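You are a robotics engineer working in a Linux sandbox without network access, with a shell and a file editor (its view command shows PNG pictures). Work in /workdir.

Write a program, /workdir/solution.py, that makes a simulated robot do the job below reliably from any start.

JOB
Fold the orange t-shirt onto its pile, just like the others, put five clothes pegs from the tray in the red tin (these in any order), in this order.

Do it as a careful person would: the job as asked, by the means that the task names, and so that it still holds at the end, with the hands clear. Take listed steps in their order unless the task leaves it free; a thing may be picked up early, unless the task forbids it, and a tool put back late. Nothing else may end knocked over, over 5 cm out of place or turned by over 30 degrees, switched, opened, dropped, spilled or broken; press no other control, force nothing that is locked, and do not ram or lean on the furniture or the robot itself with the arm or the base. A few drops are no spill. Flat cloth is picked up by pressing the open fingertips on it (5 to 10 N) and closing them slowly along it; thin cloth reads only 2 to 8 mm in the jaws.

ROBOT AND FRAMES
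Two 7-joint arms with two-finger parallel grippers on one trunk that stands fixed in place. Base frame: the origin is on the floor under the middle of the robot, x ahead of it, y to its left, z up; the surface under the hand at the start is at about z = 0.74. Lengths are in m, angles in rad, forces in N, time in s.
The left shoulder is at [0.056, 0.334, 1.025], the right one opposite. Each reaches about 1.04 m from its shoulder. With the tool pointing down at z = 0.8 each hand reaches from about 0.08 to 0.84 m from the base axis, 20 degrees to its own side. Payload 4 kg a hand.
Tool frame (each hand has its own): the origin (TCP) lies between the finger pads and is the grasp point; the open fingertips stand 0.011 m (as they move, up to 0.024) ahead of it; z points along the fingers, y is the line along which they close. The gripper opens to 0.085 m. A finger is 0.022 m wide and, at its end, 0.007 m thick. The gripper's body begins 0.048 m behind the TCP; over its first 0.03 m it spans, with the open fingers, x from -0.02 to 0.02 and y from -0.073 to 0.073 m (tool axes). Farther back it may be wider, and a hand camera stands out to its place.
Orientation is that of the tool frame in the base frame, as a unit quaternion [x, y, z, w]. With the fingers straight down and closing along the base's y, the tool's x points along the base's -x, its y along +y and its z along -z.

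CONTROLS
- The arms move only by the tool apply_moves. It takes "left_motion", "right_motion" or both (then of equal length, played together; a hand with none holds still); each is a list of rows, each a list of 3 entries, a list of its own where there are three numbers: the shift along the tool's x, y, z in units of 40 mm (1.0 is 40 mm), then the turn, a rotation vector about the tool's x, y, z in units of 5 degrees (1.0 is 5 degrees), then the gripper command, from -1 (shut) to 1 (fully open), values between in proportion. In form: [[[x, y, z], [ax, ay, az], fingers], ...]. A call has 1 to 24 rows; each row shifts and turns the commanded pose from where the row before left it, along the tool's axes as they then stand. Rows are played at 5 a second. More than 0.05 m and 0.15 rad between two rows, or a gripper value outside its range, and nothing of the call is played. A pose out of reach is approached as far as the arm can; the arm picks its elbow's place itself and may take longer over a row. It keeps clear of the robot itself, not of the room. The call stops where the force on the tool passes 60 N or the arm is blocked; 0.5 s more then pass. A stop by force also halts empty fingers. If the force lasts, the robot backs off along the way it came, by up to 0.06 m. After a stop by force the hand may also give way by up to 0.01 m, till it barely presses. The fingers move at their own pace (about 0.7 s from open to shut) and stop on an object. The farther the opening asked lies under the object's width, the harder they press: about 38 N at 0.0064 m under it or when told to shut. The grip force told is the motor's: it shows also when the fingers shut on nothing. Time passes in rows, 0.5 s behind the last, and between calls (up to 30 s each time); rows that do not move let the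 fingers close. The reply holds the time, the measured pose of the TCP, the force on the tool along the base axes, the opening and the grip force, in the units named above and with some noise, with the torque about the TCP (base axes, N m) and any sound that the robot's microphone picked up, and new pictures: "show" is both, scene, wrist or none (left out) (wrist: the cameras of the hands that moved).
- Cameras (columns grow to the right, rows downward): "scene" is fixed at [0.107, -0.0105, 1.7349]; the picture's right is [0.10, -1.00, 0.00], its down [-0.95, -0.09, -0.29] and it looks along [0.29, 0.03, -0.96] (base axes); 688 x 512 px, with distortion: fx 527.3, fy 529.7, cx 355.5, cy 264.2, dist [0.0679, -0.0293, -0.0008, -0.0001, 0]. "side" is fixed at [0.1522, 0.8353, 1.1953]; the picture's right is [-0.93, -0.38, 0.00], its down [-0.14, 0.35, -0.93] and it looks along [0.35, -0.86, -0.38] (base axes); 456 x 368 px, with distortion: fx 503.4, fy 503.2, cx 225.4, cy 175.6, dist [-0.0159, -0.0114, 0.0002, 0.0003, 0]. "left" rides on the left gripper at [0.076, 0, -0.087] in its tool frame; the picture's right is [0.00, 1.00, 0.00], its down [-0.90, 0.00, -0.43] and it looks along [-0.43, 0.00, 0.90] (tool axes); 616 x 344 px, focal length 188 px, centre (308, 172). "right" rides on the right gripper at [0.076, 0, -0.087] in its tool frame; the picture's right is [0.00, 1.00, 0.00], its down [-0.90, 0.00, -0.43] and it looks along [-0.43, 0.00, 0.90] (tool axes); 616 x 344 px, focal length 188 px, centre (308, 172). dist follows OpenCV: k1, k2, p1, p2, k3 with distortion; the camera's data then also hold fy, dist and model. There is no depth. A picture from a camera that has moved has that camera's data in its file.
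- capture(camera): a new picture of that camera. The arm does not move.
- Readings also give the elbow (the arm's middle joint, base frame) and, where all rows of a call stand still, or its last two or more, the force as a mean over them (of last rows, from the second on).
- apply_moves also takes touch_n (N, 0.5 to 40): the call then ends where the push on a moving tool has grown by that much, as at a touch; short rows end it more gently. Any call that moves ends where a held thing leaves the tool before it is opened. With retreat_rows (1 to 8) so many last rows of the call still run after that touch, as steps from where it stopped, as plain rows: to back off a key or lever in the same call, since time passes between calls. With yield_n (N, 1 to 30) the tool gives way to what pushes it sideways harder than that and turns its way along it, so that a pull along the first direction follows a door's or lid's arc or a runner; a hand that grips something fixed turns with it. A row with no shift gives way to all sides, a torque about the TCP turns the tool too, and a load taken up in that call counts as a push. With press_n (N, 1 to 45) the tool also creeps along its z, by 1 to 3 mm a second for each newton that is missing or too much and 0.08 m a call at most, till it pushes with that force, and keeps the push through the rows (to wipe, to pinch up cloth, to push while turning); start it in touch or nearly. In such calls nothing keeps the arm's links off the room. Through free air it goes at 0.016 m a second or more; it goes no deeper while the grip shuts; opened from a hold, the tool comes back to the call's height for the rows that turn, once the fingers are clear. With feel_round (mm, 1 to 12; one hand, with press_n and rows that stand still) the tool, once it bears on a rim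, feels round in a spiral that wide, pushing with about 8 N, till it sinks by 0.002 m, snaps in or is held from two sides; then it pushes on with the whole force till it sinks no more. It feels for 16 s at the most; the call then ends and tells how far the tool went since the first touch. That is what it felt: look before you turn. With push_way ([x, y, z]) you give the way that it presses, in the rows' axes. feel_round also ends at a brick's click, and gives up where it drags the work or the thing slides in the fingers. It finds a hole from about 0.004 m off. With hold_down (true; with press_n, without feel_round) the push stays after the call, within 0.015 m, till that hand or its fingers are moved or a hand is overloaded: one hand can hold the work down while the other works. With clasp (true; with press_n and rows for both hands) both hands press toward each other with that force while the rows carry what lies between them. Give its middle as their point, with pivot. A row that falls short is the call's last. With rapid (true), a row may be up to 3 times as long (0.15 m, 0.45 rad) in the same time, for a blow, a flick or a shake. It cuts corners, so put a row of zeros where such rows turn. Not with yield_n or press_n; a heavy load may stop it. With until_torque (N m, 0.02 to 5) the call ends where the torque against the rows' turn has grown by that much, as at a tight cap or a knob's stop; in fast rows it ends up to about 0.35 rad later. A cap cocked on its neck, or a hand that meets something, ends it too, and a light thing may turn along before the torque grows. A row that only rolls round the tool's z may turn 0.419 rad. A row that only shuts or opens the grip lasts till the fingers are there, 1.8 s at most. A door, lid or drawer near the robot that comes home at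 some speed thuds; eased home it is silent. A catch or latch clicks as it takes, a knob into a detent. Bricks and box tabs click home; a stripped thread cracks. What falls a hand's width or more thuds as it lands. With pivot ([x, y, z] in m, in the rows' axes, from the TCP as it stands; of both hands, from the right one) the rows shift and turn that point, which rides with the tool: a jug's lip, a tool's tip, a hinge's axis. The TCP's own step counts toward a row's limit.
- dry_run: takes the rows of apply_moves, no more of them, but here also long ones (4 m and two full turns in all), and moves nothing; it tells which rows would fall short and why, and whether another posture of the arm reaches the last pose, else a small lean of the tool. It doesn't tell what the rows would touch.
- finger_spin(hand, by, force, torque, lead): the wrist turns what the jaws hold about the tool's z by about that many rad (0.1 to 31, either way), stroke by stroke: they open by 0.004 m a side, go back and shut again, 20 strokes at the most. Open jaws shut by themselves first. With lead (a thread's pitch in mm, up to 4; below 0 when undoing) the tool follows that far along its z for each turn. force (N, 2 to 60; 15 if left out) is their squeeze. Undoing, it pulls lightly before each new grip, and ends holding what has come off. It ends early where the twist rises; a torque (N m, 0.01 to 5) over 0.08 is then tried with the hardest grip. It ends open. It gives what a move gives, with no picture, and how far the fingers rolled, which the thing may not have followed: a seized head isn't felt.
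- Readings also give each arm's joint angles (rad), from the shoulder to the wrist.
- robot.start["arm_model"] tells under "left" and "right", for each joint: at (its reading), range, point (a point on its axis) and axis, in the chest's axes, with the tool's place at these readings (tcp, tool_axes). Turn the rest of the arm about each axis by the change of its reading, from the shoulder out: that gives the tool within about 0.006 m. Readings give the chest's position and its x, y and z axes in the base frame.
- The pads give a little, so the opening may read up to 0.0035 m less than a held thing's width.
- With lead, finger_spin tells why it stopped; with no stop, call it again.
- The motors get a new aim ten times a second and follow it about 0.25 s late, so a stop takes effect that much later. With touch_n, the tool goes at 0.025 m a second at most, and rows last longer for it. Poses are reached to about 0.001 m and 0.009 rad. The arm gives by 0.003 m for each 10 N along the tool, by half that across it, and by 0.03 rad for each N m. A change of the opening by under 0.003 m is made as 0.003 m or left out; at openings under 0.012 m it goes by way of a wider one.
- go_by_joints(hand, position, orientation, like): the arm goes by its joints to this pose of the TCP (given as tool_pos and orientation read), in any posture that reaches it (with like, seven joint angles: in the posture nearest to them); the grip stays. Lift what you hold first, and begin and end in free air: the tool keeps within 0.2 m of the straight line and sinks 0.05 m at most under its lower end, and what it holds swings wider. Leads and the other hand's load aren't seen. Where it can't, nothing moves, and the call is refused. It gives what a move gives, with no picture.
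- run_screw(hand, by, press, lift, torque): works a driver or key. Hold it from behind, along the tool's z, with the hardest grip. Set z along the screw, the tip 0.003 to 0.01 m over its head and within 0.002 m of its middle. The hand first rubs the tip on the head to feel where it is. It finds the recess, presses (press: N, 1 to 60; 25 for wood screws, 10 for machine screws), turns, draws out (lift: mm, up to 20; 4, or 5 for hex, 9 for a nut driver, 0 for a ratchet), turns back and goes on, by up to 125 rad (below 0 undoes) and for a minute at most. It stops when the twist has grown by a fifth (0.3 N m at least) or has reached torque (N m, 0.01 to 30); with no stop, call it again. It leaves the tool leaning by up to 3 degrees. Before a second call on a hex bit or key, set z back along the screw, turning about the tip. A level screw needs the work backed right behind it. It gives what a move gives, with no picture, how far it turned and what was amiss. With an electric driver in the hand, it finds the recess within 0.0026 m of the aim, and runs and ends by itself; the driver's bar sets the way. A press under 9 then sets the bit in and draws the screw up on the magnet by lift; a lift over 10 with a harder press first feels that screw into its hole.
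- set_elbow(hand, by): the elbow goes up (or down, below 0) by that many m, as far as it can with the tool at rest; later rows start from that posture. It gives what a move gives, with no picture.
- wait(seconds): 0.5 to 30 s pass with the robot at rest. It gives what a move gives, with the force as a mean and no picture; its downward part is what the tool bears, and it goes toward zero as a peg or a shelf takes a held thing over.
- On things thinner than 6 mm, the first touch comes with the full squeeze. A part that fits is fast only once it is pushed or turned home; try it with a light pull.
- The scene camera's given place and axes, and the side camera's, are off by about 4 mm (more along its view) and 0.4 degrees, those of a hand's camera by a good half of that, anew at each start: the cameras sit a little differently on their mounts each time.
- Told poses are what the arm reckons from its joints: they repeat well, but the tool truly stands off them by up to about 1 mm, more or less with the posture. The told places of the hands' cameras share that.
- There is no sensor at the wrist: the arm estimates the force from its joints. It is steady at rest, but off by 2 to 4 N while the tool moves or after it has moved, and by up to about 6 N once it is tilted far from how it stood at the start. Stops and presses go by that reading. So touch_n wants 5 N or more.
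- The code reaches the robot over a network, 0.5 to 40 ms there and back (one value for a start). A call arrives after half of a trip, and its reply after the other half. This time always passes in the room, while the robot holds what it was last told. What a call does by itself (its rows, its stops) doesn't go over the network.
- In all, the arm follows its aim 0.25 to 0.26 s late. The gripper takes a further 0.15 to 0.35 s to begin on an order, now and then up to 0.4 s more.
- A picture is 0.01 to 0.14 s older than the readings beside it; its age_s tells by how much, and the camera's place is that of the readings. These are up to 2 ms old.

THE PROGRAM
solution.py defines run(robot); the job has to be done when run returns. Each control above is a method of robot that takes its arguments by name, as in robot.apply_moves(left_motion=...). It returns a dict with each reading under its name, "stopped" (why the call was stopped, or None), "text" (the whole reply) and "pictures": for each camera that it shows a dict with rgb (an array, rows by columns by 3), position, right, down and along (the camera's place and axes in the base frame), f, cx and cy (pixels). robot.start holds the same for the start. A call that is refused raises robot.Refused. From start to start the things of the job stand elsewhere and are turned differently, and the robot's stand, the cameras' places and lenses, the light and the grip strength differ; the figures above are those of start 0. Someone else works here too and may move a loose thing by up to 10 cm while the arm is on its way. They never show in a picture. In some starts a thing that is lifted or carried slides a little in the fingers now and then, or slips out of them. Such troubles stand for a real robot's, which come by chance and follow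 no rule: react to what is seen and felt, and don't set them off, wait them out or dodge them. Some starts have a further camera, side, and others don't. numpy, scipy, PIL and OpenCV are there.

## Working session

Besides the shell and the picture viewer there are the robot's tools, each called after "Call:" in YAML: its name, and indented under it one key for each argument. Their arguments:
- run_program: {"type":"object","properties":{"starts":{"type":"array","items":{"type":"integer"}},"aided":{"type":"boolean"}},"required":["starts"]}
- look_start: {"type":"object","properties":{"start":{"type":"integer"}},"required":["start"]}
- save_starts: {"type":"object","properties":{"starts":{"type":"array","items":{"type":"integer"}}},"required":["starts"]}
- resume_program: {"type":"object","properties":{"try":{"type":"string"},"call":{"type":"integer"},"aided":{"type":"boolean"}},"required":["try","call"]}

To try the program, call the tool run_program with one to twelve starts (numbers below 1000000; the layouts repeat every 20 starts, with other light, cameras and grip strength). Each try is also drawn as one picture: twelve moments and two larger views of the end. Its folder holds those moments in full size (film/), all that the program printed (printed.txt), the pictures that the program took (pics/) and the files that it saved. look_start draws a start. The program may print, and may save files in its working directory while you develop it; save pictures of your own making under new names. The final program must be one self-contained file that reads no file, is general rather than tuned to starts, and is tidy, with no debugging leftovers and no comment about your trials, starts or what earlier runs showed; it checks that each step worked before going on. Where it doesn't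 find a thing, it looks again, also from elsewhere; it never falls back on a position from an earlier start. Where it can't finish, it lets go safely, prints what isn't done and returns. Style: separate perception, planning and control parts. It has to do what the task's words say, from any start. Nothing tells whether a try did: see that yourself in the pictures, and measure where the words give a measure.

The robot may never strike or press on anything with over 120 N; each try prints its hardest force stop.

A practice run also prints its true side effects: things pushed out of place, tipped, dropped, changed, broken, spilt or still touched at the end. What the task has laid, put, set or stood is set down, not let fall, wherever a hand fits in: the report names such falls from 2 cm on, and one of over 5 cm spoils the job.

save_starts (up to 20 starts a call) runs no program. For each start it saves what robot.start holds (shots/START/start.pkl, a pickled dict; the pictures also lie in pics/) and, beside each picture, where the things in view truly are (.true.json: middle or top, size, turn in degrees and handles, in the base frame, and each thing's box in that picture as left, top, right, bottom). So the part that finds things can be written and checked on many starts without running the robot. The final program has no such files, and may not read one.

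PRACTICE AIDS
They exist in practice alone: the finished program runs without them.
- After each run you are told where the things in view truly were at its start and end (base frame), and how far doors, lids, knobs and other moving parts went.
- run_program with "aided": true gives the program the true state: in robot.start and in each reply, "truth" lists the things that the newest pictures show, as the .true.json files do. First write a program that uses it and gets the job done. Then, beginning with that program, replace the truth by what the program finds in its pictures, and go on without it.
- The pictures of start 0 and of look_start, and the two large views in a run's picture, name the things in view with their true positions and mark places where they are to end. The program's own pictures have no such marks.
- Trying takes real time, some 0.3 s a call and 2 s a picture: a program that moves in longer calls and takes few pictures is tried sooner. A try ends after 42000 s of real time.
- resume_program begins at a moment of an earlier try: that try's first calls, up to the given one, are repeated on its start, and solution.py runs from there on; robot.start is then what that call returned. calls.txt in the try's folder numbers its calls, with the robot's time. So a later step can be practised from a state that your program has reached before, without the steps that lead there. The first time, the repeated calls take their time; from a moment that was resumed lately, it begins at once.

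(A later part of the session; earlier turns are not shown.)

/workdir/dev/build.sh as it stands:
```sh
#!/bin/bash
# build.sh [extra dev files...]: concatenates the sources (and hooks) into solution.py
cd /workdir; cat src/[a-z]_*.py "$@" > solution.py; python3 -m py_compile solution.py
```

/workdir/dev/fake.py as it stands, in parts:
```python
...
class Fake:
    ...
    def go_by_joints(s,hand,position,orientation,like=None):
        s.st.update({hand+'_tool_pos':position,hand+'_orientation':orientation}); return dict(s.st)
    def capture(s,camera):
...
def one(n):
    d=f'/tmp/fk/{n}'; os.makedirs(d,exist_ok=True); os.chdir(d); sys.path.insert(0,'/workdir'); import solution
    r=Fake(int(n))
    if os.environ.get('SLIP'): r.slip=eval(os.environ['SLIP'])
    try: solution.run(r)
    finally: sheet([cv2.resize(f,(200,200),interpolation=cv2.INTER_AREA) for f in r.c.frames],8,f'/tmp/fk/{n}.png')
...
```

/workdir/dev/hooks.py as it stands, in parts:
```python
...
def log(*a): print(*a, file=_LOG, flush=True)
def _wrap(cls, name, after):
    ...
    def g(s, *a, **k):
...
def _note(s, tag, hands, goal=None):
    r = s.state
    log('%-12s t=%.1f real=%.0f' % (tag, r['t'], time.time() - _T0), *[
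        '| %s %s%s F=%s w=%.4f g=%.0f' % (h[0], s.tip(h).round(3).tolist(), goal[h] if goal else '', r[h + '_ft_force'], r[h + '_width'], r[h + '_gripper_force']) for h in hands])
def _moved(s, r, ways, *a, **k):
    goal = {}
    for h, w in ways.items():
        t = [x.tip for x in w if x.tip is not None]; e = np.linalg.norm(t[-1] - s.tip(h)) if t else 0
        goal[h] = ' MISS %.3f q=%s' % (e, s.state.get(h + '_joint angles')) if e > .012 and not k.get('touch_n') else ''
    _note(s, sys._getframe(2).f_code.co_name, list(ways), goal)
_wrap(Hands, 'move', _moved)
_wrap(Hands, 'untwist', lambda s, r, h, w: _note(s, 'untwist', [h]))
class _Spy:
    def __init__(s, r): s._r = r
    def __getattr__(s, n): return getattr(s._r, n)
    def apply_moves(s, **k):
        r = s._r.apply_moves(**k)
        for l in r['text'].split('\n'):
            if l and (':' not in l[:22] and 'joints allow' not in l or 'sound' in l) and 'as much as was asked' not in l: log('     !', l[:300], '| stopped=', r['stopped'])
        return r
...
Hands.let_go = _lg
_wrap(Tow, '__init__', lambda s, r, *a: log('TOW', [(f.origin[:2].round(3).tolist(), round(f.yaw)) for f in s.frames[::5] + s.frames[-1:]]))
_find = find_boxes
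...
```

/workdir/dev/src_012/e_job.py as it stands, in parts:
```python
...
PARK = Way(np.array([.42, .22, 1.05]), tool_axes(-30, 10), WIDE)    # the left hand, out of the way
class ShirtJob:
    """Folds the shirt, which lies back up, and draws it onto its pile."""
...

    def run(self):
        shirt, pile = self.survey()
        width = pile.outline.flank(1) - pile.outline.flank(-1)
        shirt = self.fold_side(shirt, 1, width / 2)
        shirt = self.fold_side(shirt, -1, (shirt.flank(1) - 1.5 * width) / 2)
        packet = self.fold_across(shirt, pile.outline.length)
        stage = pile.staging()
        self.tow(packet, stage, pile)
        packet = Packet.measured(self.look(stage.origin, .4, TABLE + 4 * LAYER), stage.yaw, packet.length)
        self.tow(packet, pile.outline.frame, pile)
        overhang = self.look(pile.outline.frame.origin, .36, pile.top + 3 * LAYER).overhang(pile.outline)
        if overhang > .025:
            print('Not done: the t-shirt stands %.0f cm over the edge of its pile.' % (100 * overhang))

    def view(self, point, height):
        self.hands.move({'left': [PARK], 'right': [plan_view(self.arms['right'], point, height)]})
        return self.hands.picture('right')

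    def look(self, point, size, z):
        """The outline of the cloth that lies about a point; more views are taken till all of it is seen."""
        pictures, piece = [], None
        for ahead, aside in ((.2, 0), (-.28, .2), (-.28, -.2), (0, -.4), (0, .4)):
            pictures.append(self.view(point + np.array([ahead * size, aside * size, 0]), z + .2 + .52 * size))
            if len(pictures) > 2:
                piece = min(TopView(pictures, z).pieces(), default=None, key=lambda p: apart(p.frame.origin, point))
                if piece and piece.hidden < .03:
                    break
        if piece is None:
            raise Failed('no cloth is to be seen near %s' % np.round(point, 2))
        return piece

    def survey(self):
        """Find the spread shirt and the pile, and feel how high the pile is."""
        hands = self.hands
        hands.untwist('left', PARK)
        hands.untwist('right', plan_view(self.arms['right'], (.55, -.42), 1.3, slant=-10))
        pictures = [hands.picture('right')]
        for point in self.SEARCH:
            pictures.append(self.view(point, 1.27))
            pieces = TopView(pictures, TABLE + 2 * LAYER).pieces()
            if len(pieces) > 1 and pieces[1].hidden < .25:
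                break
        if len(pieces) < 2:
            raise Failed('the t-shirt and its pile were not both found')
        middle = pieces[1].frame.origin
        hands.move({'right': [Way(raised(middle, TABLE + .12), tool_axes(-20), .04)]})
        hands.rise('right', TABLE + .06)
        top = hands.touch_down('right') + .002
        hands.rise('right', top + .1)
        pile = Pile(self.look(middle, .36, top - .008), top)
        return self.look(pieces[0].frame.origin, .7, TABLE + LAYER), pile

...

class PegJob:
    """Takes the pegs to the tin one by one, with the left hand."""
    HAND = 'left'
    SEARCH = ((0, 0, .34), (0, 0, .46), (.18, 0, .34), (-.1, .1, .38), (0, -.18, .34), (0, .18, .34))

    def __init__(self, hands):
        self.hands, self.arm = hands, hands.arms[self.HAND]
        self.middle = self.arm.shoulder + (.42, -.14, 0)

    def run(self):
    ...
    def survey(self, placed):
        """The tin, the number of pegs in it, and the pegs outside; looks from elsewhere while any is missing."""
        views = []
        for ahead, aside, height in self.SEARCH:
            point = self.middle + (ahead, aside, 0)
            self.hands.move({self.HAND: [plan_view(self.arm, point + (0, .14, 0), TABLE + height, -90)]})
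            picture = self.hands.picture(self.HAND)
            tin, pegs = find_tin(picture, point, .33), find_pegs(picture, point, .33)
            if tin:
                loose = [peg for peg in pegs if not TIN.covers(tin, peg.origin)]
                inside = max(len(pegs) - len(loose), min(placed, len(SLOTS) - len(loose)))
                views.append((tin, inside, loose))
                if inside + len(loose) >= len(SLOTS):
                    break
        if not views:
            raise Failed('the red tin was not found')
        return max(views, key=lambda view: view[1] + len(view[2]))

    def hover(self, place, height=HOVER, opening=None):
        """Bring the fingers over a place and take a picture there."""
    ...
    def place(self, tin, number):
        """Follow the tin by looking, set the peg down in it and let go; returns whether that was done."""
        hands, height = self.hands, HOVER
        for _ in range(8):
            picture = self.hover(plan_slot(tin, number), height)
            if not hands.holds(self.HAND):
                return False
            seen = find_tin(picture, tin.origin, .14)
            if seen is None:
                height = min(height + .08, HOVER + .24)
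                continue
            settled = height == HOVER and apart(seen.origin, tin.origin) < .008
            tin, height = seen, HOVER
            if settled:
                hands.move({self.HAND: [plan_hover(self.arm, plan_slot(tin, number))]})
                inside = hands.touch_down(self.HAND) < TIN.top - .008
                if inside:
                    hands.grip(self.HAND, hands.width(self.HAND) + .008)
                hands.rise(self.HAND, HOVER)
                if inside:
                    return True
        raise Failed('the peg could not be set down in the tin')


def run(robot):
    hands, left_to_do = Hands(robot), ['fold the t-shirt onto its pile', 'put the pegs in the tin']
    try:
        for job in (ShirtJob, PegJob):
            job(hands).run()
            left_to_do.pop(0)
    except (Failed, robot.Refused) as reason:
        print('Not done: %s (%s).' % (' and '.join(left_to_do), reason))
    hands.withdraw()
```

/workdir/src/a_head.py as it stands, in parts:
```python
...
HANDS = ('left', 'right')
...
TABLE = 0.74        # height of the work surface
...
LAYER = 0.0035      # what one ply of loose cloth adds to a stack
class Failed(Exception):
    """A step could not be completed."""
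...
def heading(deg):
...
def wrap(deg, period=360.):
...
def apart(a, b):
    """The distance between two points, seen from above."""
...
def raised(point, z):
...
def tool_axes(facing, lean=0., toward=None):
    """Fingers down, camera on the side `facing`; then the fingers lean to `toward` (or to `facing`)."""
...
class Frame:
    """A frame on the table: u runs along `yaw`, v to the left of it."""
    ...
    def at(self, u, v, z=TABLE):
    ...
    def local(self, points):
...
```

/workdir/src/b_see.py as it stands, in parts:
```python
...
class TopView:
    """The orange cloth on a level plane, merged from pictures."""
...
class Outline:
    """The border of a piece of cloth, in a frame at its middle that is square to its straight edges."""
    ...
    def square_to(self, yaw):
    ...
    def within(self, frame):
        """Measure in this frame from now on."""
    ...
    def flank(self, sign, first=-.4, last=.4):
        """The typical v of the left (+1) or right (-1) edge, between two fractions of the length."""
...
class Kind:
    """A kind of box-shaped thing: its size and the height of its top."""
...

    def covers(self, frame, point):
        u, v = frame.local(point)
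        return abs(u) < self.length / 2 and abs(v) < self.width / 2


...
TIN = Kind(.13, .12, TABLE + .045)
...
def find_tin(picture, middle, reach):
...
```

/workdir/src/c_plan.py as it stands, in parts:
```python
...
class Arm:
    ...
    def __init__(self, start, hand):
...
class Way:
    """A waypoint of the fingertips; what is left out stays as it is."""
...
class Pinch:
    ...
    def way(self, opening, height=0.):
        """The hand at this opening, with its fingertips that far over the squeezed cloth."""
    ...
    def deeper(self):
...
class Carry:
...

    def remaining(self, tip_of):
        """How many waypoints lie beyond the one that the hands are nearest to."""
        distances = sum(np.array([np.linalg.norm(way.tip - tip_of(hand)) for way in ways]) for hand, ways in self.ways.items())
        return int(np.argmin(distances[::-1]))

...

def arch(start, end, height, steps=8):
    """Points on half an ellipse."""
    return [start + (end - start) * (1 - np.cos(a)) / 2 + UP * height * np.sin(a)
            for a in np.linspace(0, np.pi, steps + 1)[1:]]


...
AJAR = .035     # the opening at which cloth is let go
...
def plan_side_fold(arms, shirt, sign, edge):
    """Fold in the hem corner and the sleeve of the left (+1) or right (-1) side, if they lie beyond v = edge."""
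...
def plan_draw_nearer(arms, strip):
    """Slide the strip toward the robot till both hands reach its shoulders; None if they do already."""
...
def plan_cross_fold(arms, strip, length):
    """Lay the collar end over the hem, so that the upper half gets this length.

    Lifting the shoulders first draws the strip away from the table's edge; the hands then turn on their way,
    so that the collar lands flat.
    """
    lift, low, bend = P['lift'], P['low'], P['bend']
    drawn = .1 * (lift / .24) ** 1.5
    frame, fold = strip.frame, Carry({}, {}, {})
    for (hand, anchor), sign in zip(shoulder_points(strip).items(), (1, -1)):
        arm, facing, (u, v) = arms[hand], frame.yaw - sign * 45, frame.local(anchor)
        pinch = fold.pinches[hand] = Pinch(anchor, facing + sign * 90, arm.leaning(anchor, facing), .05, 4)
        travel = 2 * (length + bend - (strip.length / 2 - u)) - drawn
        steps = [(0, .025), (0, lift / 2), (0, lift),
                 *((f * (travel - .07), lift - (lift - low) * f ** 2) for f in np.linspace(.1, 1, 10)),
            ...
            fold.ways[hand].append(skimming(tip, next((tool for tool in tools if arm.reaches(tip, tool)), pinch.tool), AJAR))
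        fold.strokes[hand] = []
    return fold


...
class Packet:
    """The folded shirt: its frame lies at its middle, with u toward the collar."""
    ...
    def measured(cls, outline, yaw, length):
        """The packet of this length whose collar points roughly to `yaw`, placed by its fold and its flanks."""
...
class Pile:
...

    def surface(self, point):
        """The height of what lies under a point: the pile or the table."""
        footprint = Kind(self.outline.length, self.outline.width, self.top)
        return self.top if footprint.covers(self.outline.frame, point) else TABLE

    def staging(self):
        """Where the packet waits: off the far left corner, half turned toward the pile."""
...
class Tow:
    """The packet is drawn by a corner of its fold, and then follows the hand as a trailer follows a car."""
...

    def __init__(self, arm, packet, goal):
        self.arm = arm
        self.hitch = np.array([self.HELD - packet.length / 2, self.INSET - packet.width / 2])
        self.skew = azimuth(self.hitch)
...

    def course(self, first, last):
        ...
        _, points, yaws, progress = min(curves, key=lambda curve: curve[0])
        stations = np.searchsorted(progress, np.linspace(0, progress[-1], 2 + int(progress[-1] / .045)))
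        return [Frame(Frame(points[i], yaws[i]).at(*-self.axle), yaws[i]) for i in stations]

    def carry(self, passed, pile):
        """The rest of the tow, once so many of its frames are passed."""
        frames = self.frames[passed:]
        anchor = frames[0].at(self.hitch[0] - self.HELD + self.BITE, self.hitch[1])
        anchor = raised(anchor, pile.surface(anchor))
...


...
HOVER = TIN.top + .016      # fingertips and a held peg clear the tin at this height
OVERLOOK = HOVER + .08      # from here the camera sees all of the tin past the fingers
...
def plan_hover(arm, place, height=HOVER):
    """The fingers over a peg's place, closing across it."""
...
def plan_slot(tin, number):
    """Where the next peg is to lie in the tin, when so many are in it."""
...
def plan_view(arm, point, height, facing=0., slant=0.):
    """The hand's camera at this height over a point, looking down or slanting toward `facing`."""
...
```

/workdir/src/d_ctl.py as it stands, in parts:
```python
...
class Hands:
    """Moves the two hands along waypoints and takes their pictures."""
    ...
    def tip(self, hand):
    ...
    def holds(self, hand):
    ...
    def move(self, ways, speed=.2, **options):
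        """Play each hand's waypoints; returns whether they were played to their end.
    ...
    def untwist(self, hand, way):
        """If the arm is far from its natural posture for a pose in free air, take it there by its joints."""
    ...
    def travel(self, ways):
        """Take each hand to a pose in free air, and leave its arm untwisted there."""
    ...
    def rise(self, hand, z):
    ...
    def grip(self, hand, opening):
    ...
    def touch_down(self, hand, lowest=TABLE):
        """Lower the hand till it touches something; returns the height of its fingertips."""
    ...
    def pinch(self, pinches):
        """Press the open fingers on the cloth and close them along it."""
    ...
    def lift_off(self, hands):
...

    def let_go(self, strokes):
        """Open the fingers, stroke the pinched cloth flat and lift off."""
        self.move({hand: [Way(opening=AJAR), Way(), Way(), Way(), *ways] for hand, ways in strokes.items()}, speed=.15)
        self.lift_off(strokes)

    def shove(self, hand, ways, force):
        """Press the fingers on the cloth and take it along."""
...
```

```bash
cd /workdir; python3 - <<'E'
def sub(f,a,b):
    s=open(f).read(); assert s.count(a)==1,(f,a,s.count(a)); open(f,'w').write(s.replace(a,b))
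def between(f,a,b,new):
    s=open(f).read(); i=s.index(a); j=s.index(b,i); open(f,'w').write(s[:i]+new+s[j:])
sub('src/b_see.py','''    def covers(self, frame, point):
        u, v = frame.local(point)
        return abs(u) < self.length / 2 and abs(v) < self.width / 2
''','''    def covers(self, frame, points):
        u, v = frame.local(points)
        return (np.abs(u) < self.length / 2) & (np.abs(v) < self.width / 2)
''')
f='src/c_plan.py'
between(f,'    def remaining(self','def arch(','''    def reached(self, tip_of):
        """The number of the waypoint that the hands are nearest to."""
        return int(np.argmin(np.sum([[np.linalg.norm(way.tip - tip_of(hand)) for way in ways]
                                     for hand, ways in self.ways.items()], axis=0)))

    def part(self, *limits):
        return {hand: ways[slice(*limits)] for hand, ways in self.ways.items()}


''')
sub(f,'''    def surface(self, point):
        """The height of what lies under a point: the pile or the table."""
        footprint = Kind(self.outline.length, self.outline.width, self.top)
        return self.top if footprint.covers(self.outline.frame, point) else TABLE
''','''    def covers(self, points):
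        return Kind(self.outline.length, self.outline.width, self.top).covers(self.outline.frame, points)

    def surface(self, point):
        """The height of what lies under a point: the pile or the table."""
        return self.top if self.covers(point) else TABLE
''')
sub(f,'''    def __init__(self, arm, packet, goal):
        self.arm = arm
''','''    def __init__(self, arm, packet, goal, pile):
        self.arm, self.pile, self.shape = arm, pile, Kind(packet.length, packet.width, TABLE)
''')
sub(f,"2 + int(progress[-1] / .045)","2 + int(progress[-1] / .023)")
sub(f,'''    def carry(self, passed, pile):
        """The rest of the tow, once so many of its frames are passed."""
        frames = self.frames[passed:]
''','''    def progress(self, view):
        """The number of the frame at which a top view shows the packet."""
        evidence = np.where(view.cloth, 1, -1) * view.seen * ~self.pile.covers(view.grid)
        return int(np.argmax([evidence[self.shape.covers(frame, view.grid)].sum() for frame in self.frames]))

    def carry(self, passed):
        """The rest of the tow, once so many of its frames are passed."""
        frames, pile = self.frames[passed:], self.pile
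''')
f='src/e_job.py'
between(f,'    def run(self):\n        shirt, pile','    def look(self','''    def run(self):
        shirt, pile = self.survey()
        width = pile.outline.flank(1) - pile.outline.flank(-1)
        shirt = self.fold_side(shirt, 1, width / 2)
        shirt = self.fold_side(shirt, -1, (shirt.flank(1) - 1.5 * width) / 2)
        packet = self.fold_across(shirt, pile.outline.length)
        pile = self.look_at_pile(pile.outline.frame.origin, pile.top)
        stage = pile.staging()
        self.tow(Tow(self.arms['right'], packet, stage, pile))
        packet = Packet.measured(self.look(stage.origin, .4, TABLE + 4 * LAYER), stage.yaw, packet.length)
        self.tow(Tow(self.arms['right'], packet, pile.outline.frame, pile))
        overhang = self.look(pile.outline.frame.origin, .36, pile.top + 3 * LAYER).overhang(pile.outline)
        if overhang > .025:
            print('Not done: the t-shirt stands %.0f cm over the edge of its pile.' % (100 * overhang))

    def view(self, point, height):
        self.hands.travel({'left': PARK, 'right': plan_view(self.arms['right'], point, height)})
        return self.hands.picture('right')

''')
between(f,'    def survey(self):\n        """Find the spread','class PegJob','''    def look_at_pile(self, middle, top):
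        return Pile(self.look(middle, .36, top - .008), top)

    def survey(self):
        """Find the spread shirt and the pile, and feel how high the pile is."""
        hands, overview = self.hands, plan_view(self.arms['right'], (.55, -.42), 1.3, slant=-10)
        hands.untwist('left', PARK)
        hands.untwist('right', overview)
        hands.travel({'left': PARK, 'right': overview})
        pictures = [hands.picture('right')]
        for point in self.SEARCH:
            pictures.append(self.view(point, 1.27))
            pieces = TopView(pictures, TABLE + 2 * LAYER).pieces()
            if len(pieces) > 1 and pieces[1].hidden < .25:
                break
        if len(pieces) < 2:
            raise Failed('the t-shirt and its pile were not both found')
        middle = pieces[1].frame.origin
        hands.move({'right': [Way(raised(middle, TABLE + .12), tool_axes(-20), .04)]})
        hands.rise('right', TABLE + .06)
        top = hands.touch_down('right') + .002
        hands.rise('right', top + .1)
        pile = self.look_at_pile(middle, top)
        return self.look(pieces[0].frame.origin, .7, TABLE + LAYER), pile

    def take(self, pinches):
        """Pinch the cloth up with all these hands or with none; one that stays empty tries again farther in."""
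        missing = pinches
        for _ in range(2):
            self.hands.pinch(missing)
            missing = {hand: pinch.deeper() for hand, pinch in missing.items() if not self.hands.holds(hand)}
            if not missing:
                return True
            self.hands.let_go(missing)
        self.hands.let_go(pinches)
        return False

    def fold_side(self, shirt, sign, edge):
        """Fold one side in, and again if part of it is still seen outside the edge."""
        hands = self.hands
        for attempt in range(4):
            fold = plan_side_fold(self.arms, shirt, sign, edge)
            if not fold.ways:
                return shirt
            if attempt == 3:
                raise Failed('a side of the t-shirt does not stay folded')
            if self.take(fold.pinches):
                if not hands.move(fold.ways, .17):
                    hands.move(fold.part(fold.reached(hands.tip), None), .17)
                hands.let_go(fold.ways, fold.strokes)
            middle = shirt.frame.at(0, -.11 if sign > 0 else 0)
            shirt = self.look(middle, .7, TABLE + 2 * LAYER).within(shirt.frame)

    def fold_across(self, strip, length):
        """Fold the strip in two; if a shoulder slips on the way, the other is laid back and the fold begun anew."""
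        hands = self.hands
        strip.square_to(strip.frame.yaw)
        for _ in range(3):
            slide = plan_draw_nearer(self.arms, strip)
            if slide:
                hands.shove('left', slide, 6)
                strip = self.look(strip.frame.origin, .7, TABLE + 2 * LAYER)
            fold = plan_cross_fold(self.arms, strip, length)
            if self.take(fold.pinches):
                hands.move(fold.ways, .17)
                reached = fold.reached(hands.tip)
                landing = reached >= len(fold.ways['left']) - 3
                hands.move(fold.part(reached, None, 1 if landing else -1), .17)
                hands.let_go(HANDS)
                if landing:
                    return self.look_at_packet(strip.frame.at(-.12, 0), strip.frame.yaw + 180, length)
            strip = self.look(strip.frame.origin, .7, TABLE + 2 * LAYER)
        raise Failed('the shoulders of the t-shirt could not be carried over')

    def tow(self, tow):
        """Draw the packet along its course; if the corner is lost, see how far it came and take it again."""
        hands, passed = self.hands, 0
        for _ in range(4):
            plan = tow.carry(passed)
            if self.take(plan.pinches):
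                if hands.move(plan.ways, .14):
                    return hands.let_go(plan.ways, plan.strokes)
                hands.let_go(plan.ways)
            pictures = [self.view(tow.frames[k].origin, 1.25) for k in (0, len(tow.frames) // 2, -1)]
            passed = tow.progress(TopView(pictures, TABLE + 4 * LAYER))
            if passed == len(tow.frames) - 1:
                return
        raise Failed('the folded t-shirt could not be drawn to its place')


''')
sub(f,'''    def survey(self):
        """Find the spread''','''    def look_at_packet(self, middle, yaw, length):
        outline = self.look(middle, .38, TABLE + 4 * LAYER)
        if max(outline.length, outline.width) > length + .1:
            raise Failed('the t-shirt does not lie folded in two')
        return Packet.measured(outline, yaw, length)

    def survey(self):
        """Find the spread''')
sub(f,"Packet.measured(self.look(stage.origin, .4, TABLE + 4 * LAYER), stage.yaw, packet.length)","self.look_at_packet(stage.origin, stage.yaw, packet.length)")
sub(f,"self.hands.move({self.HAND: [plan_view(self.arm, point + (0, .14, 0), TABLE + height, -90)]})","self.hands.travel({self.HAND: plan_view(self.arm, point + (0, .14, 0), TABLE + height, -90)})")
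between(f,'        hands, height = self.hands, HOVER\n','def run(robot)','''        hands, height = self.hands, OVERLOOK
        for _ in range(8):
            picture = self.hover(plan_slot(tin, number), height)
            if not hands.holds(self.HAND):
                return False
            seen = find_tin(picture, tin.origin, .14)
            if seen is None:
                height = min(height + .08, OVERLOOK + .24)
                continue
            settled = apart(seen.origin, tin.origin) < .03
            tin, height = seen, OVERLOOK
            if settled:
                hands.move({self.HAND: [plan_hover(self.arm, plan_slot(tin, number))]}, .12)
                inside = hands.touch_down(self.HAND) < TIN.top - .008
                if inside:
                    hands.grip(self.HAND, hands.width(self.HAND) + .008)
                hands.rise(self.HAND, HOVER)
                if inside:
                    return True
        raise Failed('the peg could not be set down in the tin')


''')
sub('src/d_ctl.py','''    def let_go(self, strokes):
        """Open the fingers, stroke the pinched cloth flat and lift off."""
        self.move({hand: [Way(opening=AJAR), Way(), Way(), Way(), *ways] for hand, ways in strokes.items()}, speed=.15)
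        self.lift_off(strokes)
''','''    def let_go(self, hands, strokes=None):
        """Open the fingers, stroke the pinched cloth flat if asked to, and lift off."""
        opening = [Way(opening=AJAR), Way(), Way(), Way()]
        self.move({hand: opening + (strokes[hand] if strokes else []) for hand in hands}, speed=.15)
        self.lift_off(hands)
''')
sub('src/c_plan.py',"        fold.strokes[hand] = []\n","")
# hooks
f='dev/hooks.py'
sub(f,"'| %s %s%s F=%s w=%.4f g=%.0f' % (h[0], s.tip(h).round(3).tolist(), goal[h] if goal else '', r[h + '_ft_force'], r[h + '_width'], r[h + '_gripper_force']) for h in hands])",
 "'| %s %s%s F=%s w=%.4f g=%.0f q=%s' % (h[0], s.tip(h).round(3).tolist(), goal[h] if goal else '', r[h + '_ft_force'], r[h + '_width'], r[h + '_gripper_force'], np.round(r[h + '_joint angles'], 1).tolist()) for h in hands])\n    if time.time() - _T0 > 9000: raise RuntimeError('watchdog')")
sub(f,"_note(s, sys._getframe(2).f_code.co_name, list(ways), goal)","_note(s, sys._getframe(3 if sys._getframe(2).f_code.co_name == 'travel' else 2).f_code.co_name, list(ways), goal)")
sub(f,"_wrap(Hands, 'untwist', lambda s, r, h, w: _note(s, 'untwist', [h]))\n","")
sub(f,"    def apply_moves(s, **k):","""    def go_by_joints(s, **k):
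        try: r = s._r.go_by_joints(**k)
        except s._r.Refused as e: log('     ! refused', e); raise
        log('     JOINTS', k['hand'], 't=%.1f' % r['t'], np.round(k['like'], 1).tolist(), np.round(r[k['hand'] + '_joint angles'], 1).tolist(), r['stopped']); return r
    def apply_moves(s, **k):""")
sub(f,"s.frames[::5]","s.frames[::10]")
sub('dev/fake.py',"s.st.update({hand+'_tool_pos':position,hand+'_orientation':orientation})","s.st.update({hand+'_tool_pos':position,hand+'_orientation':orientation,hand+'_joint angles':like})")
E
sed -n '/def look(self/,/def look_at_pile/p' src/e_job.py
cat > dev/air.py <<'E'

# ---- the shirt's motions in the air, with made-up outlines
SNAP = False; AIR = [0.]; STAGE = [0]; MEM = {}
def _rect(fr, L, W):
    t = np.linspace(-.5, .5, 150); uv = np.r_[np.c_[t * L, t * 0 - W / 2], np.c_[t * 0 + L / 2, t * W], np.c_[-t * L, t * 0 + W / 2], np.c_[t * 0 - L / 2, -t * W]]
    return Outline(np.array([fr.at(*p) for p in uv]), L * W, 0.)
def _clip(o, lo, hi, du=0.): return Outline(np.array([o.frame.at(u + du, v) for u, v in zip(o.u, np.clip(o.v, lo, hi))]), o.area, 0.)
_look = ShirtJob.look
def _fake_look(s, point, size, z):
    if 'next' not in MEM or abs(size - .36) < 1e-6 and z < .785:
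        o = _look(s, point, size, z); MEM['shirt' if size > .6 else 'pile'] = o; return o
    for ahead, aside in ((.2, 0), (-.28, .2), (-.28, -.2)):
        s.hands.travel({'left': PARK, 'right': plan_view(s.arms['right'], point + np.array([ahead * size, aside * size, 0]), z + .2 + .52 * size)})
    return MEM['next']
ShirtJob.look = _fake_look
def _pre(cls, name, before):
    f = getattr(cls, name)
    def g(s, *a, **k):
        before(s, *a, **k); return f(s, *a, **k)
    g.__name__ = name; setattr(cls, name, g)
_pre(ShirtJob, 'fold_side', lambda s, shirt, sign, edge: MEM.update(next=_clip(MEM['shirt'], -9 if sign > 0 else -.14, .14)))
_pre(Hands, 'shove', lambda s, h, ways, f: MEM.update(next=_clip(MEM['shirt'], -.14, .14, ways[1].tip[0] - ways[0].tip[0] + .005)))
_pre(ShirtJob, 'look_at_packet', lambda s, m, yaw, L: MEM.update(next=_rect(Frame(m - (.06 * heading(0) if abs(wrap(yaw - 180)) < 20 else 0), yaw), L, .29)))
_move = Hands.move
def _air_move(s, ways, speed=.2, **k):
    k.pop('press_n', 0); k.pop('push_way', 0)
    if AIR[0]: ways = {h: [w if w.tip is None else replace(w, tip=raised(w.tip, max(w.tip[2], AIR[0]))) for w in ws] for h, ws in ways.items()}
    return _move(s, ways, speed, **k)
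Hands.move = _air_move
_holds = Hands.holds
Hands.holds = lambda s, h: s.opening[h] == 0 if AIR[0] else _holds(s, h)
_pre(ShirtJob, 'take', lambda s, p: (AIR.__setitem__(0, .80), log('TAKE')))
_pre(PegJob, 'run', lambda s: AIR.__setitem__(0, 0.))
E
cat > dev/v11.py <<'E'
E
dev/build.sh dev/hooks.py; time python3 dev/fake.py 0 19; grep 'LOOK\|TOW' /tmp/fk/0/log.txt | cut -c1-220
```

```text
    def look(self, point, size, z):
        """The outline of the cloth that lies about a point; more views are taken till all of it is seen."""
        pictures, piece = [], None
        for ahead, aside in ((.2, 0), (-.28, .2), (-.28, -.2), (0, -.4), (0, .4)):
            pictures.append(self.view(point + np.array([ahead * size, aside * size, 0]), z + .2 + .52 * size))
            if len(pictures) > 2:
                piece = min(TopView(pictures, z).pieces(), default=None, key=lambda p: apart(p.frame.origin, point))
                if piece and piece.hidden < .03:
                    break
        if piece is None:
            raise Failed('no cloth is to be seen near %s' % np.round(point, 2))
        return piece

    def look_at_pile(self, middle, top):
Not done: put the pegs in the tin (the red tin was not found).
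Not done: put the pegs in the tin (the red tin was not found).
LOOK mid [ 0.472 -0.662] yaw 3.2 0.352 x 0.277 flanks 0.138 -0.137 area 0.0939 hidden 0.00
LOOK mid [ 0.582 -0.2  ] yaw -0.1 0.701 x 0.752 flanks 0.249 -0.249 area 0.3685 hidden 0.00
LOOK mid [ 0.582 -0.313] yaw -0.1 0.700 x 0.521 flanks 0.255 -0.135 area 0.2802 hidden 0.00
LOOK mid [ 0.582 -0.2  ] yaw 0.3 0.701 x 0.288 flanks 0.142 -0.142 area 0.1950 hidden 0.00
LOOK mid [ 0.408 -0.196] yaw -0.8 0.395 x 0.305 flanks 0.151 -0.147 area 0.1113 hidden 0.00
LOOK mid [ 0.472 -0.662] yaw 3.1 0.353 x 0.277 flanks 0.138 -0.138 area 0.0940 hidden 0.00
TOW [([0.427, -0.195], 179), ([0.555, -0.144], 159), ([0.675, -0.153], 133), ([0.747, -0.211], 100), ([0.761, -0.289], 64), ([0.754, -0.321], 51)]
LOOK mid [ 0.76  -0.314] yaw -39.8 0.311 x 0.389 flanks 0.179 -0.193 area 0.1110 hidden 0.00
TOW [([0.751, -0.329], 50), ([0.707, -0.445], 26), ([0.61, -0.549], 5), ([0.472, -0.662], 3), ([0.472, -0.662], 3)]
LOOK mid [ 0.471 -0.659] yaw 3.1 0.379 x 0.314 flanks 0.150 -0.155 area 0.1097 hidden 0.00
real	1m0.058s
user	1m55.284s
sys	0m0.852s
```

```bash
cd /workdir; mkdir -p /tmp/fk/sol; cp solution.py /tmp/fk/sol/solution.py; sed -i "s#sys.path.insert(0,'/workdir'); import solution#sys.path.insert(0,os.environ.get('SOL','/workdir')); import solution#" dev/fake.py
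( export SOL=/tmp/fk/sol; SLIP='lambda s,h,t: h=="right" and t[1]<-.62 and t[0]<.5 and not s.__dict__.get("x") and not s.__dict__.update(x=1)' python3 dev/fake.py 0 > /tmp/fk/o0.txt 2>&1
SLIP='lambda s,h,t: h=="right" and t[2]>.85 and t[0]>.7 and not s.__dict__.get("x") and not s.__dict__.update(x=1)' python3 dev/fake.py 2 > /tmp/fk/o2.txt 2>&1
SLIP='lambda s,h,t: h=="left" and t[2]>.9 and .55<t[0]<.7 and not s.__dict__.get("x") and not s.__dict__.update(x=1)' python3 dev/fake.py 5 > /tmp/fk/o5.txt 2>&1 
SLIP='lambda s,h,t: h=="right" and t[2]<.78 and .7<t[0] and -.14<t[1]<0 and s.st["t"]>90 and not s.__dict__.get("x") and not s.__dict__.update(x=1)' python3 dev/fake.py 9 > /tmp/fk/o9.txt 2>&1 ) > /dev/null 2>&1 &
sleep 2; dev/build.sh dev/hooks.py dev/air.py; cd /tmp; sed -n 1,5p /workdir/dev/air.py >/dev/null; cd /workdir; timeout 200 python3 dev/fake.py 7; grep -c . /tmp/fk/7/log.txt; grep 'LOOK\|TOW\|TAKE' /tmp/fk/7/log.txt | cut -c1-150
```

```text
Not done: the t-shirt stands 41 cm over the edge of its pile.
Not done: put the pegs in the tin (the red tin was not found).
95
LOOK mid [ 0.48  -0.661] yaw 10.8 0.352 x 0.278 flanks 0.137 -0.138 area 0.0941 hidden 0.00
LOOK mid [ 0.634 -0.2  ] yaw -0.1 0.701 x 0.752 flanks 0.248 -0.249 area 0.3668 hidden 0.00
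TAKE
TAKE
TAKE
LOOK mid [ 0.479 -0.661] yaw 10.8 0.353 x 0.276 flanks 0.137 -0.138 area 0.0940 hidden 0.00
TOW [([0.454, -0.199], 180), ([0.586, -0.144], 160), ([0.681, -0.164], 128), ([0.717, -0.226], 89), ([0.713, -0.285], 59)]
TAKE
TOW [([0.713, -0.285], 59), ([0.683, -0.412], 36), ([0.603, -0.529], 16), ([0.479, -0.661], 11), ([0.479, -0.661], 11)]
TAKE
```

Call:
run_program:
  starts: [40,43,47,48,50,54,55,57,58]
  aided: true

```text
start 40: the program ran to its end; ended at 322 s after 162 calls; force stops 0; side effects: none; picture: runs/013_start40/film.png
truly, at the start (base frame, m): orange t-shirt middle [0.6, -0.2, 0.742], its own corners (two of the hem, then the upper outer ends) [[0.233, -0.449, 0.742], [0.233, 0.049, 0.742], [0.782, 0.162, 0.741], [0.782, -0.562, 0.741]], the middle of its top edge [0.913, -0.2, 0.742], 100% lying open; clothes peg middle [0.431, 0.166, 0.752], turned -70.0 degrees; peg tin top [0.295, 0.132, 0.744], turned -82.0 degrees; clothes peg middle [0.545, 0.201, 0.752], turned -68.0 degrees; clothes peg middle [0.584, 0.213, 0.752], turned -76.0 degrees; clothes peg middle [0.469, 0.178, 0.752], turned -77.0 degrees; clothes peg middle [0.507, 0.19, 0.752], turned -71.0 degrees; tray middle [0.507, 0.19, 0.748], turned -73.0 degrees; red tin middle [0.295, 0.132, 0.762], turned -82.0 degrees
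truly, at the end (base frame, m): orange t-shirt middle [0.6, -0.2, 0.742], its own corners (two of the hem, then the upper outer ends) [[0.233, -0.449, 0.742], [0.233, 0.049, 0.742], [0.782, 0.162, 0.741], [0.782, -0.562, 0.741]], the middle of its top edge [0.913, -0.2, 0.742], 100% lying open; clothes peg middle [0.263, 0.122, 0.752], turned -82.0 degrees; peg tin top [0.296, 0.132, 0.744], turned -82.0 degrees; clothes peg middle [0.33, 0.132, 0.752], turned -81.0 degrees; clothes peg middle [0.297, 0.127, 0.752], turned -81.0 degrees; clothes peg middle [0.306, 0.113, 0.768], turned 10.0 degrees; clothes peg middle [0.301, 0.15, 0.768], turned 6.0 degrees; tray middle [0.507, 0.19, 0.748], turned -73.0 degrees; folded orange t-shirt middle [0.472, -0.662, 0.769], turned -87.0 degrees; folded orange t-shirt middle [0.467, -0.668, 0.75], turned -89.0 degrees; red tin middle [0.296, 0.132, 0.762], turned -82.0 degrees
Not done: the t-shirt stands 41 cm over the edge of its pile.

start 43: the program ran to its end; ended at 331 s after 164 calls; force stops 0; side effects: none; picture: runs/013_start43/film.png
truly, at the start (base frame, m): orange t-shirt middle [0.65, -0.25, 0.742], its own corners (two of the hem, then the upper outer ends) [[0.283, -0.499, 0.742], [0.283, -0.001, 0.742], [0.832, 0.112, 0.741], [0.832, -0.612, 0.741]], the middle of its top edge [0.963, -0.25, 0.742], 100% lying open; clothes peg middle [0.602, 0.12, 0.752], turned -93.0 degrees; peg tin top [0.347, 0.129, 0.744], turned -86.0 degrees; clothes peg middle [0.562, 0.125, 0.752], turned -96.0 degrees; clothes peg middle [0.522, 0.131, 0.752], turned -102.0 degrees; clothes peg middle [0.483, 0.136, 0.752], turned -95.0 degrees; clothes peg middle [0.641, 0.115, 0.752], turned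 -101.0 degrees; tray middle [0.562, 0.125, 0.748], turned -98.0 degrees; red tin middle [0.347, 0.129, 0.762], turned -86.0 degrees
truly, at the end (base frame, m): orange t-shirt middle [0.65, -0.25, 0.742], its own corners (two of the hem, then the upper outer ends) [[0.283, -0.499, 0.742], [0.283, -0.001, 0.742], [0.832, 0.112, 0.741], [0.832, -0.612, 0.741]], the middle of its top edge [0.963, -0.25, 0.742], 100% lying open; clothes peg middle [0.318, 0.123, 0.752], turned -87.0 degrees; peg tin top [0.349, 0.129, 0.744], turned -86.0 degrees; clothes peg middle [0.385, 0.126, 0.752], turned -87.0 degrees; clothes peg middle [0.351, 0.125, 0.752], turned -86.0 degrees; clothes peg middle [0.356, 0.114, 0.768], turned 3.0 degrees; clothes peg middle [0.353, 0.15, 0.768], turned 4.0 degrees; folded orange t-shirt middle [0.536, -0.751, 0.769], turned -85.0 degrees; tray middle [0.561, 0.125, 0.748], turned -98.0 degrees; red tin middle [0.349, 0.129, 0.762], turned -86.0 degrees; folded orange t-shirt middle [0.531, -0.758, 0.75], turned -88.0 degrees
Not done: the t-shirt stands 41 cm over the edge of its pile.

start 47: the program ran to its end; ended at 316 s after 159 calls; force stops 0; side effects: none; picture: runs/013_start47/film.png
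truly, at the start (base frame, m): orange t-shirt middle [0.65, -0.2, 0.742], its own corners (two of the hem, then the upper outer ends) [[0.283, -0.449, 0.742], [0.283, 0.049, 0.742], [0.832, 0.162, 0.741], [0.832, -0.562, 0.741]], the middle of its top edge [0.963, -0.2, 0.742], 100% lying open; clothes peg middle [0.629, 0.166, 0.752], turned -99.0 degrees; peg tin top [0.341, 0.159, 0.744], turned -105.0 degrees; clothes peg middle [0.469, 0.183, 0.752], turned -93.0 degrees; clothes peg middle [0.509, 0.178, 0.752], turned -100.0 degrees; clothes peg middle [0.549, 0.174, 0.752], turned -94.0 degrees; clothes peg middle [0.589, 0.17, 0.752], turned -91.0 degrees; tray middle [0.549, 0.174, 0.748], turned -96.0 degrees; red tin middle [0.341, 0.159, 0.762], turned -105.0 degrees
truly, at the end (base frame, m): orange t-shirt middle [0.65, -0.2, 0.742], its own corners (two of the hem, then the upper outer ends) [[0.283, -0.449, 0.742], [0.283, 0.049, 0.742], [0.832, 0.162, 0.741], [0.832, -0.562, 0.741]], the middle of its top edge [0.963, -0.2, 0.742], 100% lying open; clothes peg middle [0.306, 0.164, 0.752], turned -106.0 degrees; peg tin top [0.34, 0.159, 0.744], turned -105.0 degrees; clothes peg middle [0.372, 0.147, 0.752], turned -105.0 degrees; clothes peg middle [0.338, 0.153, 0.752], turned -105.0 degrees; clothes peg middle [0.34, 0.14, 0.768], turned -16.0 degrees; clothes peg middle [0.347, 0.174, 0.768], turned -15.0 degrees; tray middle [0.548, 0.174, 0.748], turned -96.0 degrees; red tin middle [0.34, 0.159, 0.762], turned -105.0 degrees; folded orange t-shirt middle [0.48, -0.661, 0.769], turned -79.0 degrees; folded orange t-shirt middle [0.475, -0.668, 0.75], turned -82.0 degrees
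Not done: the t-shirt stands 41 cm over the edge of its pile.

start 48: the program ran to its end; ended at 309 s after 161 calls; force stops 0; side effects: none; picture: runs/013_start48/film.png
truly, at the start (base frame, m): orange t-shirt middle [0.6, -0.1, 0.742], its own corners (two of the hem, then the upper outer ends) [[0.233, -0.349, 0.742], [0.233, 0.149, 0.742], [0.782, 0.262, 0.741], [0.782, -0.462, 0.741]], the middle of its top edge [0.913, -0.1, 0.742], 100% lying open; clothes peg middle [0.609, 0.31, 0.752], turned -82.0 degrees; peg tin top [0.291, 0.273, 0.744], turned -106.0 degrees; clothes peg middle [0.492, 0.288, 0.752], turned -83.0 degrees; clothes peg middle [0.57, 0.303, 0.752], turned -74.0 degrees; clothes peg middle [0.452, 0.28, 0.752], turned -76.0 degrees; clothes peg middle [0.531, 0.295, 0.752], turned -77.0 degrees; red tin middle [0.291, 0.273, 0.762], turned -106.0 degrees; tray middle [0.531, 0.295, 0.748], turned -79.0 degrees
truly, at the end (base frame, m): orange t-shirt middle [0.6, -0.1, 0.742], its own corners (two of the hem, then the upper outer ends) [[0.233, -0.349, 0.742], [0.233, 0.149, 0.742], [0.782, 0.262, 0.741], [0.782, -0.462, 0.741]], the middle of its top edge [0.913, -0.1, 0.742], 100% lying open; clothes peg middle [0.262, 0.275, 0.752], turned -105.0 degrees; peg tin top [0.295, 0.272, 0.744], turned -106.0 degrees; clothes peg middle [0.327, 0.255, 0.752], turned -108.0 degrees; clothes peg middle [0.293, 0.267, 0.752], turned -104.0 degrees; clothes peg middle [0.302, 0.249, 0.768], turned -15.0 degrees; clothes peg middle [0.307, 0.286, 0.768], turned -15.0 degrees; tray middle [0.527, 0.295, 0.748], turned -79.0 degrees; red tin middle [0.295, 0.272, 0.762], turned -106.0 degrees; folded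 orange t-shirt middle [0.446, -0.543, 0.769], turned -87.0 degrees; folded orange t-shirt middle [0.44, -0.549, 0.75], turned -90.0 degrees
Not done: the t-shirt stands 41 cm over the edge of its pile.

start 50: the program ran to its end; ended at 319 s after 160 calls; force stops 0; side effects: none; picture: runs/013_start50/film.png
truly, at the start (base frame, m): orange t-shirt middle [0.6, -0.15, 0.742], its own corners (two of the hem, then the upper outer ends) [[0.233, -0.399, 0.742], [0.233, 0.099, 0.742], [0.782, 0.212, 0.741], [0.782, -0.512, 0.741]], the middle of its top edge [0.913, -0.15, 0.742], 100% lying open; clothes peg middle [0.443, 0.231, 0.752], turned -91.0 degrees; peg tin top [0.306, 0.19, 0.744], turned -97.0 degrees; clothes peg middle [0.562, 0.223, 0.752], turned -89.0 degrees; clothes peg middle [0.602, 0.22, 0.752], turned -97.0 degrees; clothes peg middle [0.483, 0.229, 0.752], turned -98.0 degrees; clothes peg middle [0.523, 0.226, 0.752], turned -92.0 degrees; tray middle [0.523, 0.226, 0.748], turned -94.0 degrees; red tin middle [0.306, 0.19, 0.762], turned -97.0 degrees
truly, at the end (base frame, m): orange t-shirt middle [0.6, -0.15, 0.742], its own corners (two of the hem, then the upper outer ends) [[0.233, -0.399, 0.742], [0.233, 0.099, 0.742], [0.782, 0.212, 0.741], [0.782, -0.512, 0.741]], the middle of its top edge [0.913, -0.15, 0.742], 100% lying open; clothes peg middle [0.279, 0.185, 0.752], turned -95.0 degrees; peg tin top [0.309, 0.189, 0.744], turned -97.0 degrees; clothes peg middle [0.346, 0.179, 0.752], turned -96.0 degrees; clothes peg middle [0.313, 0.183, 0.752], turned -95.0 degrees; clothes peg middle [0.316, 0.174, 0.768], turned -6.0 degrees; clothes peg middle [0.321, 0.209, 0.768], turned -9.0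 degrees; tray middle [0.523, 0.226, 0.748], turned -94.0 degrees; red tin middle [0.309, 0.189, 0.762], turned -97.0 degrees; folded orange t-shirt middle [0.412, -0.603, 0.769], turned -89.0 degrees; folded orange t-shirt middle [0.407, -0.609, 0.75], turned -92.0 degrees
Not done: the t-shirt stands 41 cm over the edge of its pile.

start 54: the program ran to its end; ended at 321 s after 162 calls; force stops 0; side effects: none; picture: runs/013_start54/film.png
truly, at the start (base frame, m): orange t-shirt middle [0.7, -0.2, 0.742], its own corners (two of the hem, then the upper outer ends) [[0.333, -0.449, 0.742], [0.333, 0.049, 0.742], [0.882, 0.162, 0.741], [0.882, -0.562, 0.741]], the middle of its top edge [1.013, -0.2, 0.742], 100% lying open; clothes peg middle [0.649, 0.16, 0.752], turned -87.0 degrees; peg tin top [0.399, 0.134, 0.744], turned -91.0 degrees; clothes peg middle [0.569, 0.163, 0.752], turned -96.0 degrees; clothes peg middle [0.688, 0.158, 0.752], turned -95.0 degrees; clothes peg middle [0.529, 0.165, 0.752], turned -89.0 degrees; clothes peg middle [0.609, 0.161, 0.752], turned -90.0 degrees; red tin middle [0.399, 0.134, 0.762], turned -91.0 degrees; tray middle [0.609, 0.161, 0.748], turned -92.0 degrees
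truly, at the end (base frame, m): orange t-shirt middle [0.7, -0.2, 0.742], its own corners (two of the hem, then the upper outer ends) [[0.333, -0.449, 0.742], [0.333, 0.049, 0.742], [0.882, 0.162, 0.741], [0.882, -0.562, 0.741]], the middle of its top edge [1.013, -0.2, 0.742], 100% lying open; clothes peg middle [0.358, 0.131, 0.752], turned -90.0 degrees; peg tin top [0.395, 0.134, 0.744], turned -91.0 degrees; clothes peg middle [0.426, 0.131, 0.752], turned -89.0 degrees; clothes peg middle [0.393, 0.13, 0.752], turned -91.0 degrees; clothes peg middle [0.398, 0.111, 0.768], turned -1.0 degrees; clothes peg middle [0.398, 0.147, 0.768], turned -1.0 degrees; red tin middle [0.395, 0.134, 0.762], turned -91.0 degrees; tray middle [0.607, 0.161, 0.748], turned -92.0 degrees; folded orange t-shirt middle [0.548, -0.688, 0.769], turned -80.0 degrees; folded orange t-shirt middle [0.544, -0.695, 0.75], turned -83.0 degrees
Not done: the t-shirt stands 41 cm over the edge of its pile.

start 55: the program ran to its end; ended at 316 s after 160 calls; force stops 0; side effects: none; picture: runs/013_start55/film.png
truly, at the start (base frame, m): orange t-shirt middle [0.6, -0.15, 0.742], its own corners (two of the hem, then the upper outer ends) [[0.233, -0.399, 0.742], [0.233, 0.099, 0.742], [0.782, 0.212, 0.741], [0.783, -0.512, 0.741]], the middle of its top edge [0.913, -0.15, 0.742], 100% lying open; clothes peg middle [0.602, 0.236, 0.752], turned -93.0 degrees; peg tin top [0.303, 0.204, 0.744], turned -114.0 degrees; clothes peg middle [0.482, 0.236, 0.752], turned -94.0 degrees; clothes peg middle [0.562, 0.236, 0.752], turned -85.0 degrees; clothes peg middle [0.522, 0.236, 0.752], turned -88.0 degrees; clothes peg middle [0.442, 0.236, 0.752], turned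 -87.0 degrees; tray middle [0.522, 0.236, 0.748], turned -90.0 degrees; red tin middle [0.303, 0.204, 0.762], turned -114.0 degrees
truly, at the end (base frame, m): orange t-shirt middle [0.6, -0.15, 0.742], its own corners (two of the hem, then the upper outer ends) [[0.233, -0.399, 0.742], [0.233, 0.099, 0.742], [0.782, 0.212, 0.741], [0.783, -0.512, 0.741]], the middle of its top edge [0.913, -0.15, 0.742], 100% lying open; clothes peg middle [0.275, 0.21, 0.752], turned -114.0 degrees; peg tin top [0.307, 0.203, 0.744], turned -114.0 degrees; clothes peg middle [0.336, 0.185, 0.752], turned -114.0 degrees; clothes peg middle [0.307, 0.201, 0.752], turned -114.0 degrees; clothes peg middle [0.305, 0.184, 0.768], turned -25.0 degrees; clothes peg middle [0.319, 0.217, 0.768], turned -24.0 degrees; tray middle [0.521, 0.236, 0.748], turned -90.0 degrees; red tin middle [0.307, 0.203, 0.762], turned -114.0 degrees; folded orange t-shirt middle [0.504, -0.659, 0.769], turned -80.0 degrees; folded orange t-shirt middle [0.5, -0.665, 0.75], turned -83.0 degrees
Not done: the t-shirt stands 41 cm over the edge of its pile.

start 57: the program ran to its end; ended at 310 s after 156 calls; force stops 0; side effects: none; picture: runs/013_start57/film.png
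truly, at the start (base frame, m): orange t-shirt middle [0.6, -0.25, 0.742], its own corners (two of the hem, then the upper outer ends) [[0.233, -0.499, 0.742], [0.233, -0.001, 0.742], [0.782, 0.112, 0.741], [0.783, -0.612, 0.741]], the middle of its top edge [0.913, -0.25, 0.742], 100% lying open; clothes peg middle [0.541, 0.12, 0.752], turned -100.0 degrees; peg tin top [0.292, 0.107, 0.744], turned -81.0 degrees; clothes peg middle [0.58, 0.11, 0.752], turned -108.0 degrees; clothes peg middle [0.425, 0.151, 0.752], turned -102.0 degrees; clothes peg middle [0.464, 0.141, 0.752], turned -109.0 degrees; clothes peg middle [0.503, 0.13, 0.752], turned -103.0 degrees; tray middle [0.503, 0.13, 0.748], turned -105.0 degrees; red tin middle [0.292, 0.107, 0.762], turned -81.0 degrees
truly, at the end (base frame, m): orange t-shirt middle [0.6, -0.25, 0.742], its own corners (two of the hem, then the upper outer ends) [[0.233, -0.499, 0.742], [0.233, -0.001, 0.742], [0.782, 0.112, 0.741], [0.783, -0.612, 0.741]], the middle of its top edge [0.913, -0.25, 0.742], 100% lying open; clothes peg middle [0.265, 0.102, 0.752], turned -80.0 degrees; peg tin top [0.295, 0.108, 0.744], turned -81.0 degrees; clothes peg middle [0.331, 0.11, 0.752], turned -81.0 degrees; clothes peg middle [0.297, 0.109, 0.752], turned -81.0 degrees; clothes peg middle [0.306, 0.091, 0.768], turned 10.0 degrees; clothes peg middle [0.295, 0.128, 0.768], turned 10.0 degrees; tray middle [0.503, 0.13, 0.748], turned -105.0 degrees; folded orange t-shirt middle [0.503, -0.753, 0.769], turned -83.0 degrees; folded orange t-shirt middle [0.498, -0.76, 0.75], turned -85.0 degrees; red tin middle [0.295, 0.108, 0.762], turned -81.0 degrees
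Not done: the t-shirt stands 41 cm over the edge of its pile.

start 58: the program ran to its end; ended at 324 s after 162 calls; force stops 0; side effects: none; picture: runs/013_start58/film.png
truly, at the start (base frame, m): orange t-shirt middle [0.7, -0.15, 0.742], its own corners (two of the hem, then the upper outer ends) [[0.333, -0.399, 0.742], [0.333, 0.099, 0.742], [0.882, 0.212, 0.741], [0.882, -0.512, 0.741]], the middle of its top edge [1.013, -0.15, 0.742], 100% lying open; clothes peg middle [0.705, 0.257, 0.752], turned -85.0 degrees; peg tin top [0.424, 0.183, 0.744], turned -92.0 degrees; clothes peg middle [0.625, 0.257, 0.752], turned -94.0 degrees; clothes peg middle [0.665, 0.257, 0.752], turned -88.0 degrees; clothes peg middle [0.745, 0.257, 0.752], turned -93.0 degrees; clothes peg middle [0.585, 0.257, 0.752], turned -87.0 degrees; tray middle [0.665, 0.257, 0.748], turned -90.0 degrees; red tin middle [0.424, 0.183, 0.762], turned -92.0 degrees
truly, at the end (base frame, m): orange t-shirt middle [0.7, -0.15, 0.742], its own corners (two of the hem, then the upper outer ends) [[0.333, -0.399, 0.742], [0.333, 0.099, 0.742], [0.882, 0.212, 0.741], [0.882, -0.512, 0.741]], the middle of its top edge [1.013, -0.15, 0.742], 100% lying open; clothes peg middle [0.393, 0.178, 0.752], turned -89.0 degrees; peg tin top [0.425, 0.183, 0.744], turned -92.0 degrees; clothes peg middle [0.461, 0.175, 0.752], turned -96.0 degrees; clothes peg middle [0.427, 0.177, 0.752], turned -93.0 degrees; clothes peg middle [0.434, 0.166, 0.768], turned -3.0 degrees; clothes peg middle [0.433, 0.203, 0.768], turned -2.0 degrees; red tin middle [0.425, 0.183, 0.762], turned -92.0 degrees; tray middle [0.666, 0.257, 0.748], turned -90.0 degrees; folded orange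 t-shirt middle [0.507, -0.592, 0.769], turned -89.0 degrees; folded orange t-shirt middle [0.502, -0.598, 0.75], turned -92.0 degrees
Not done: the t-shirt stands 41 cm over the edge of its pile.
```

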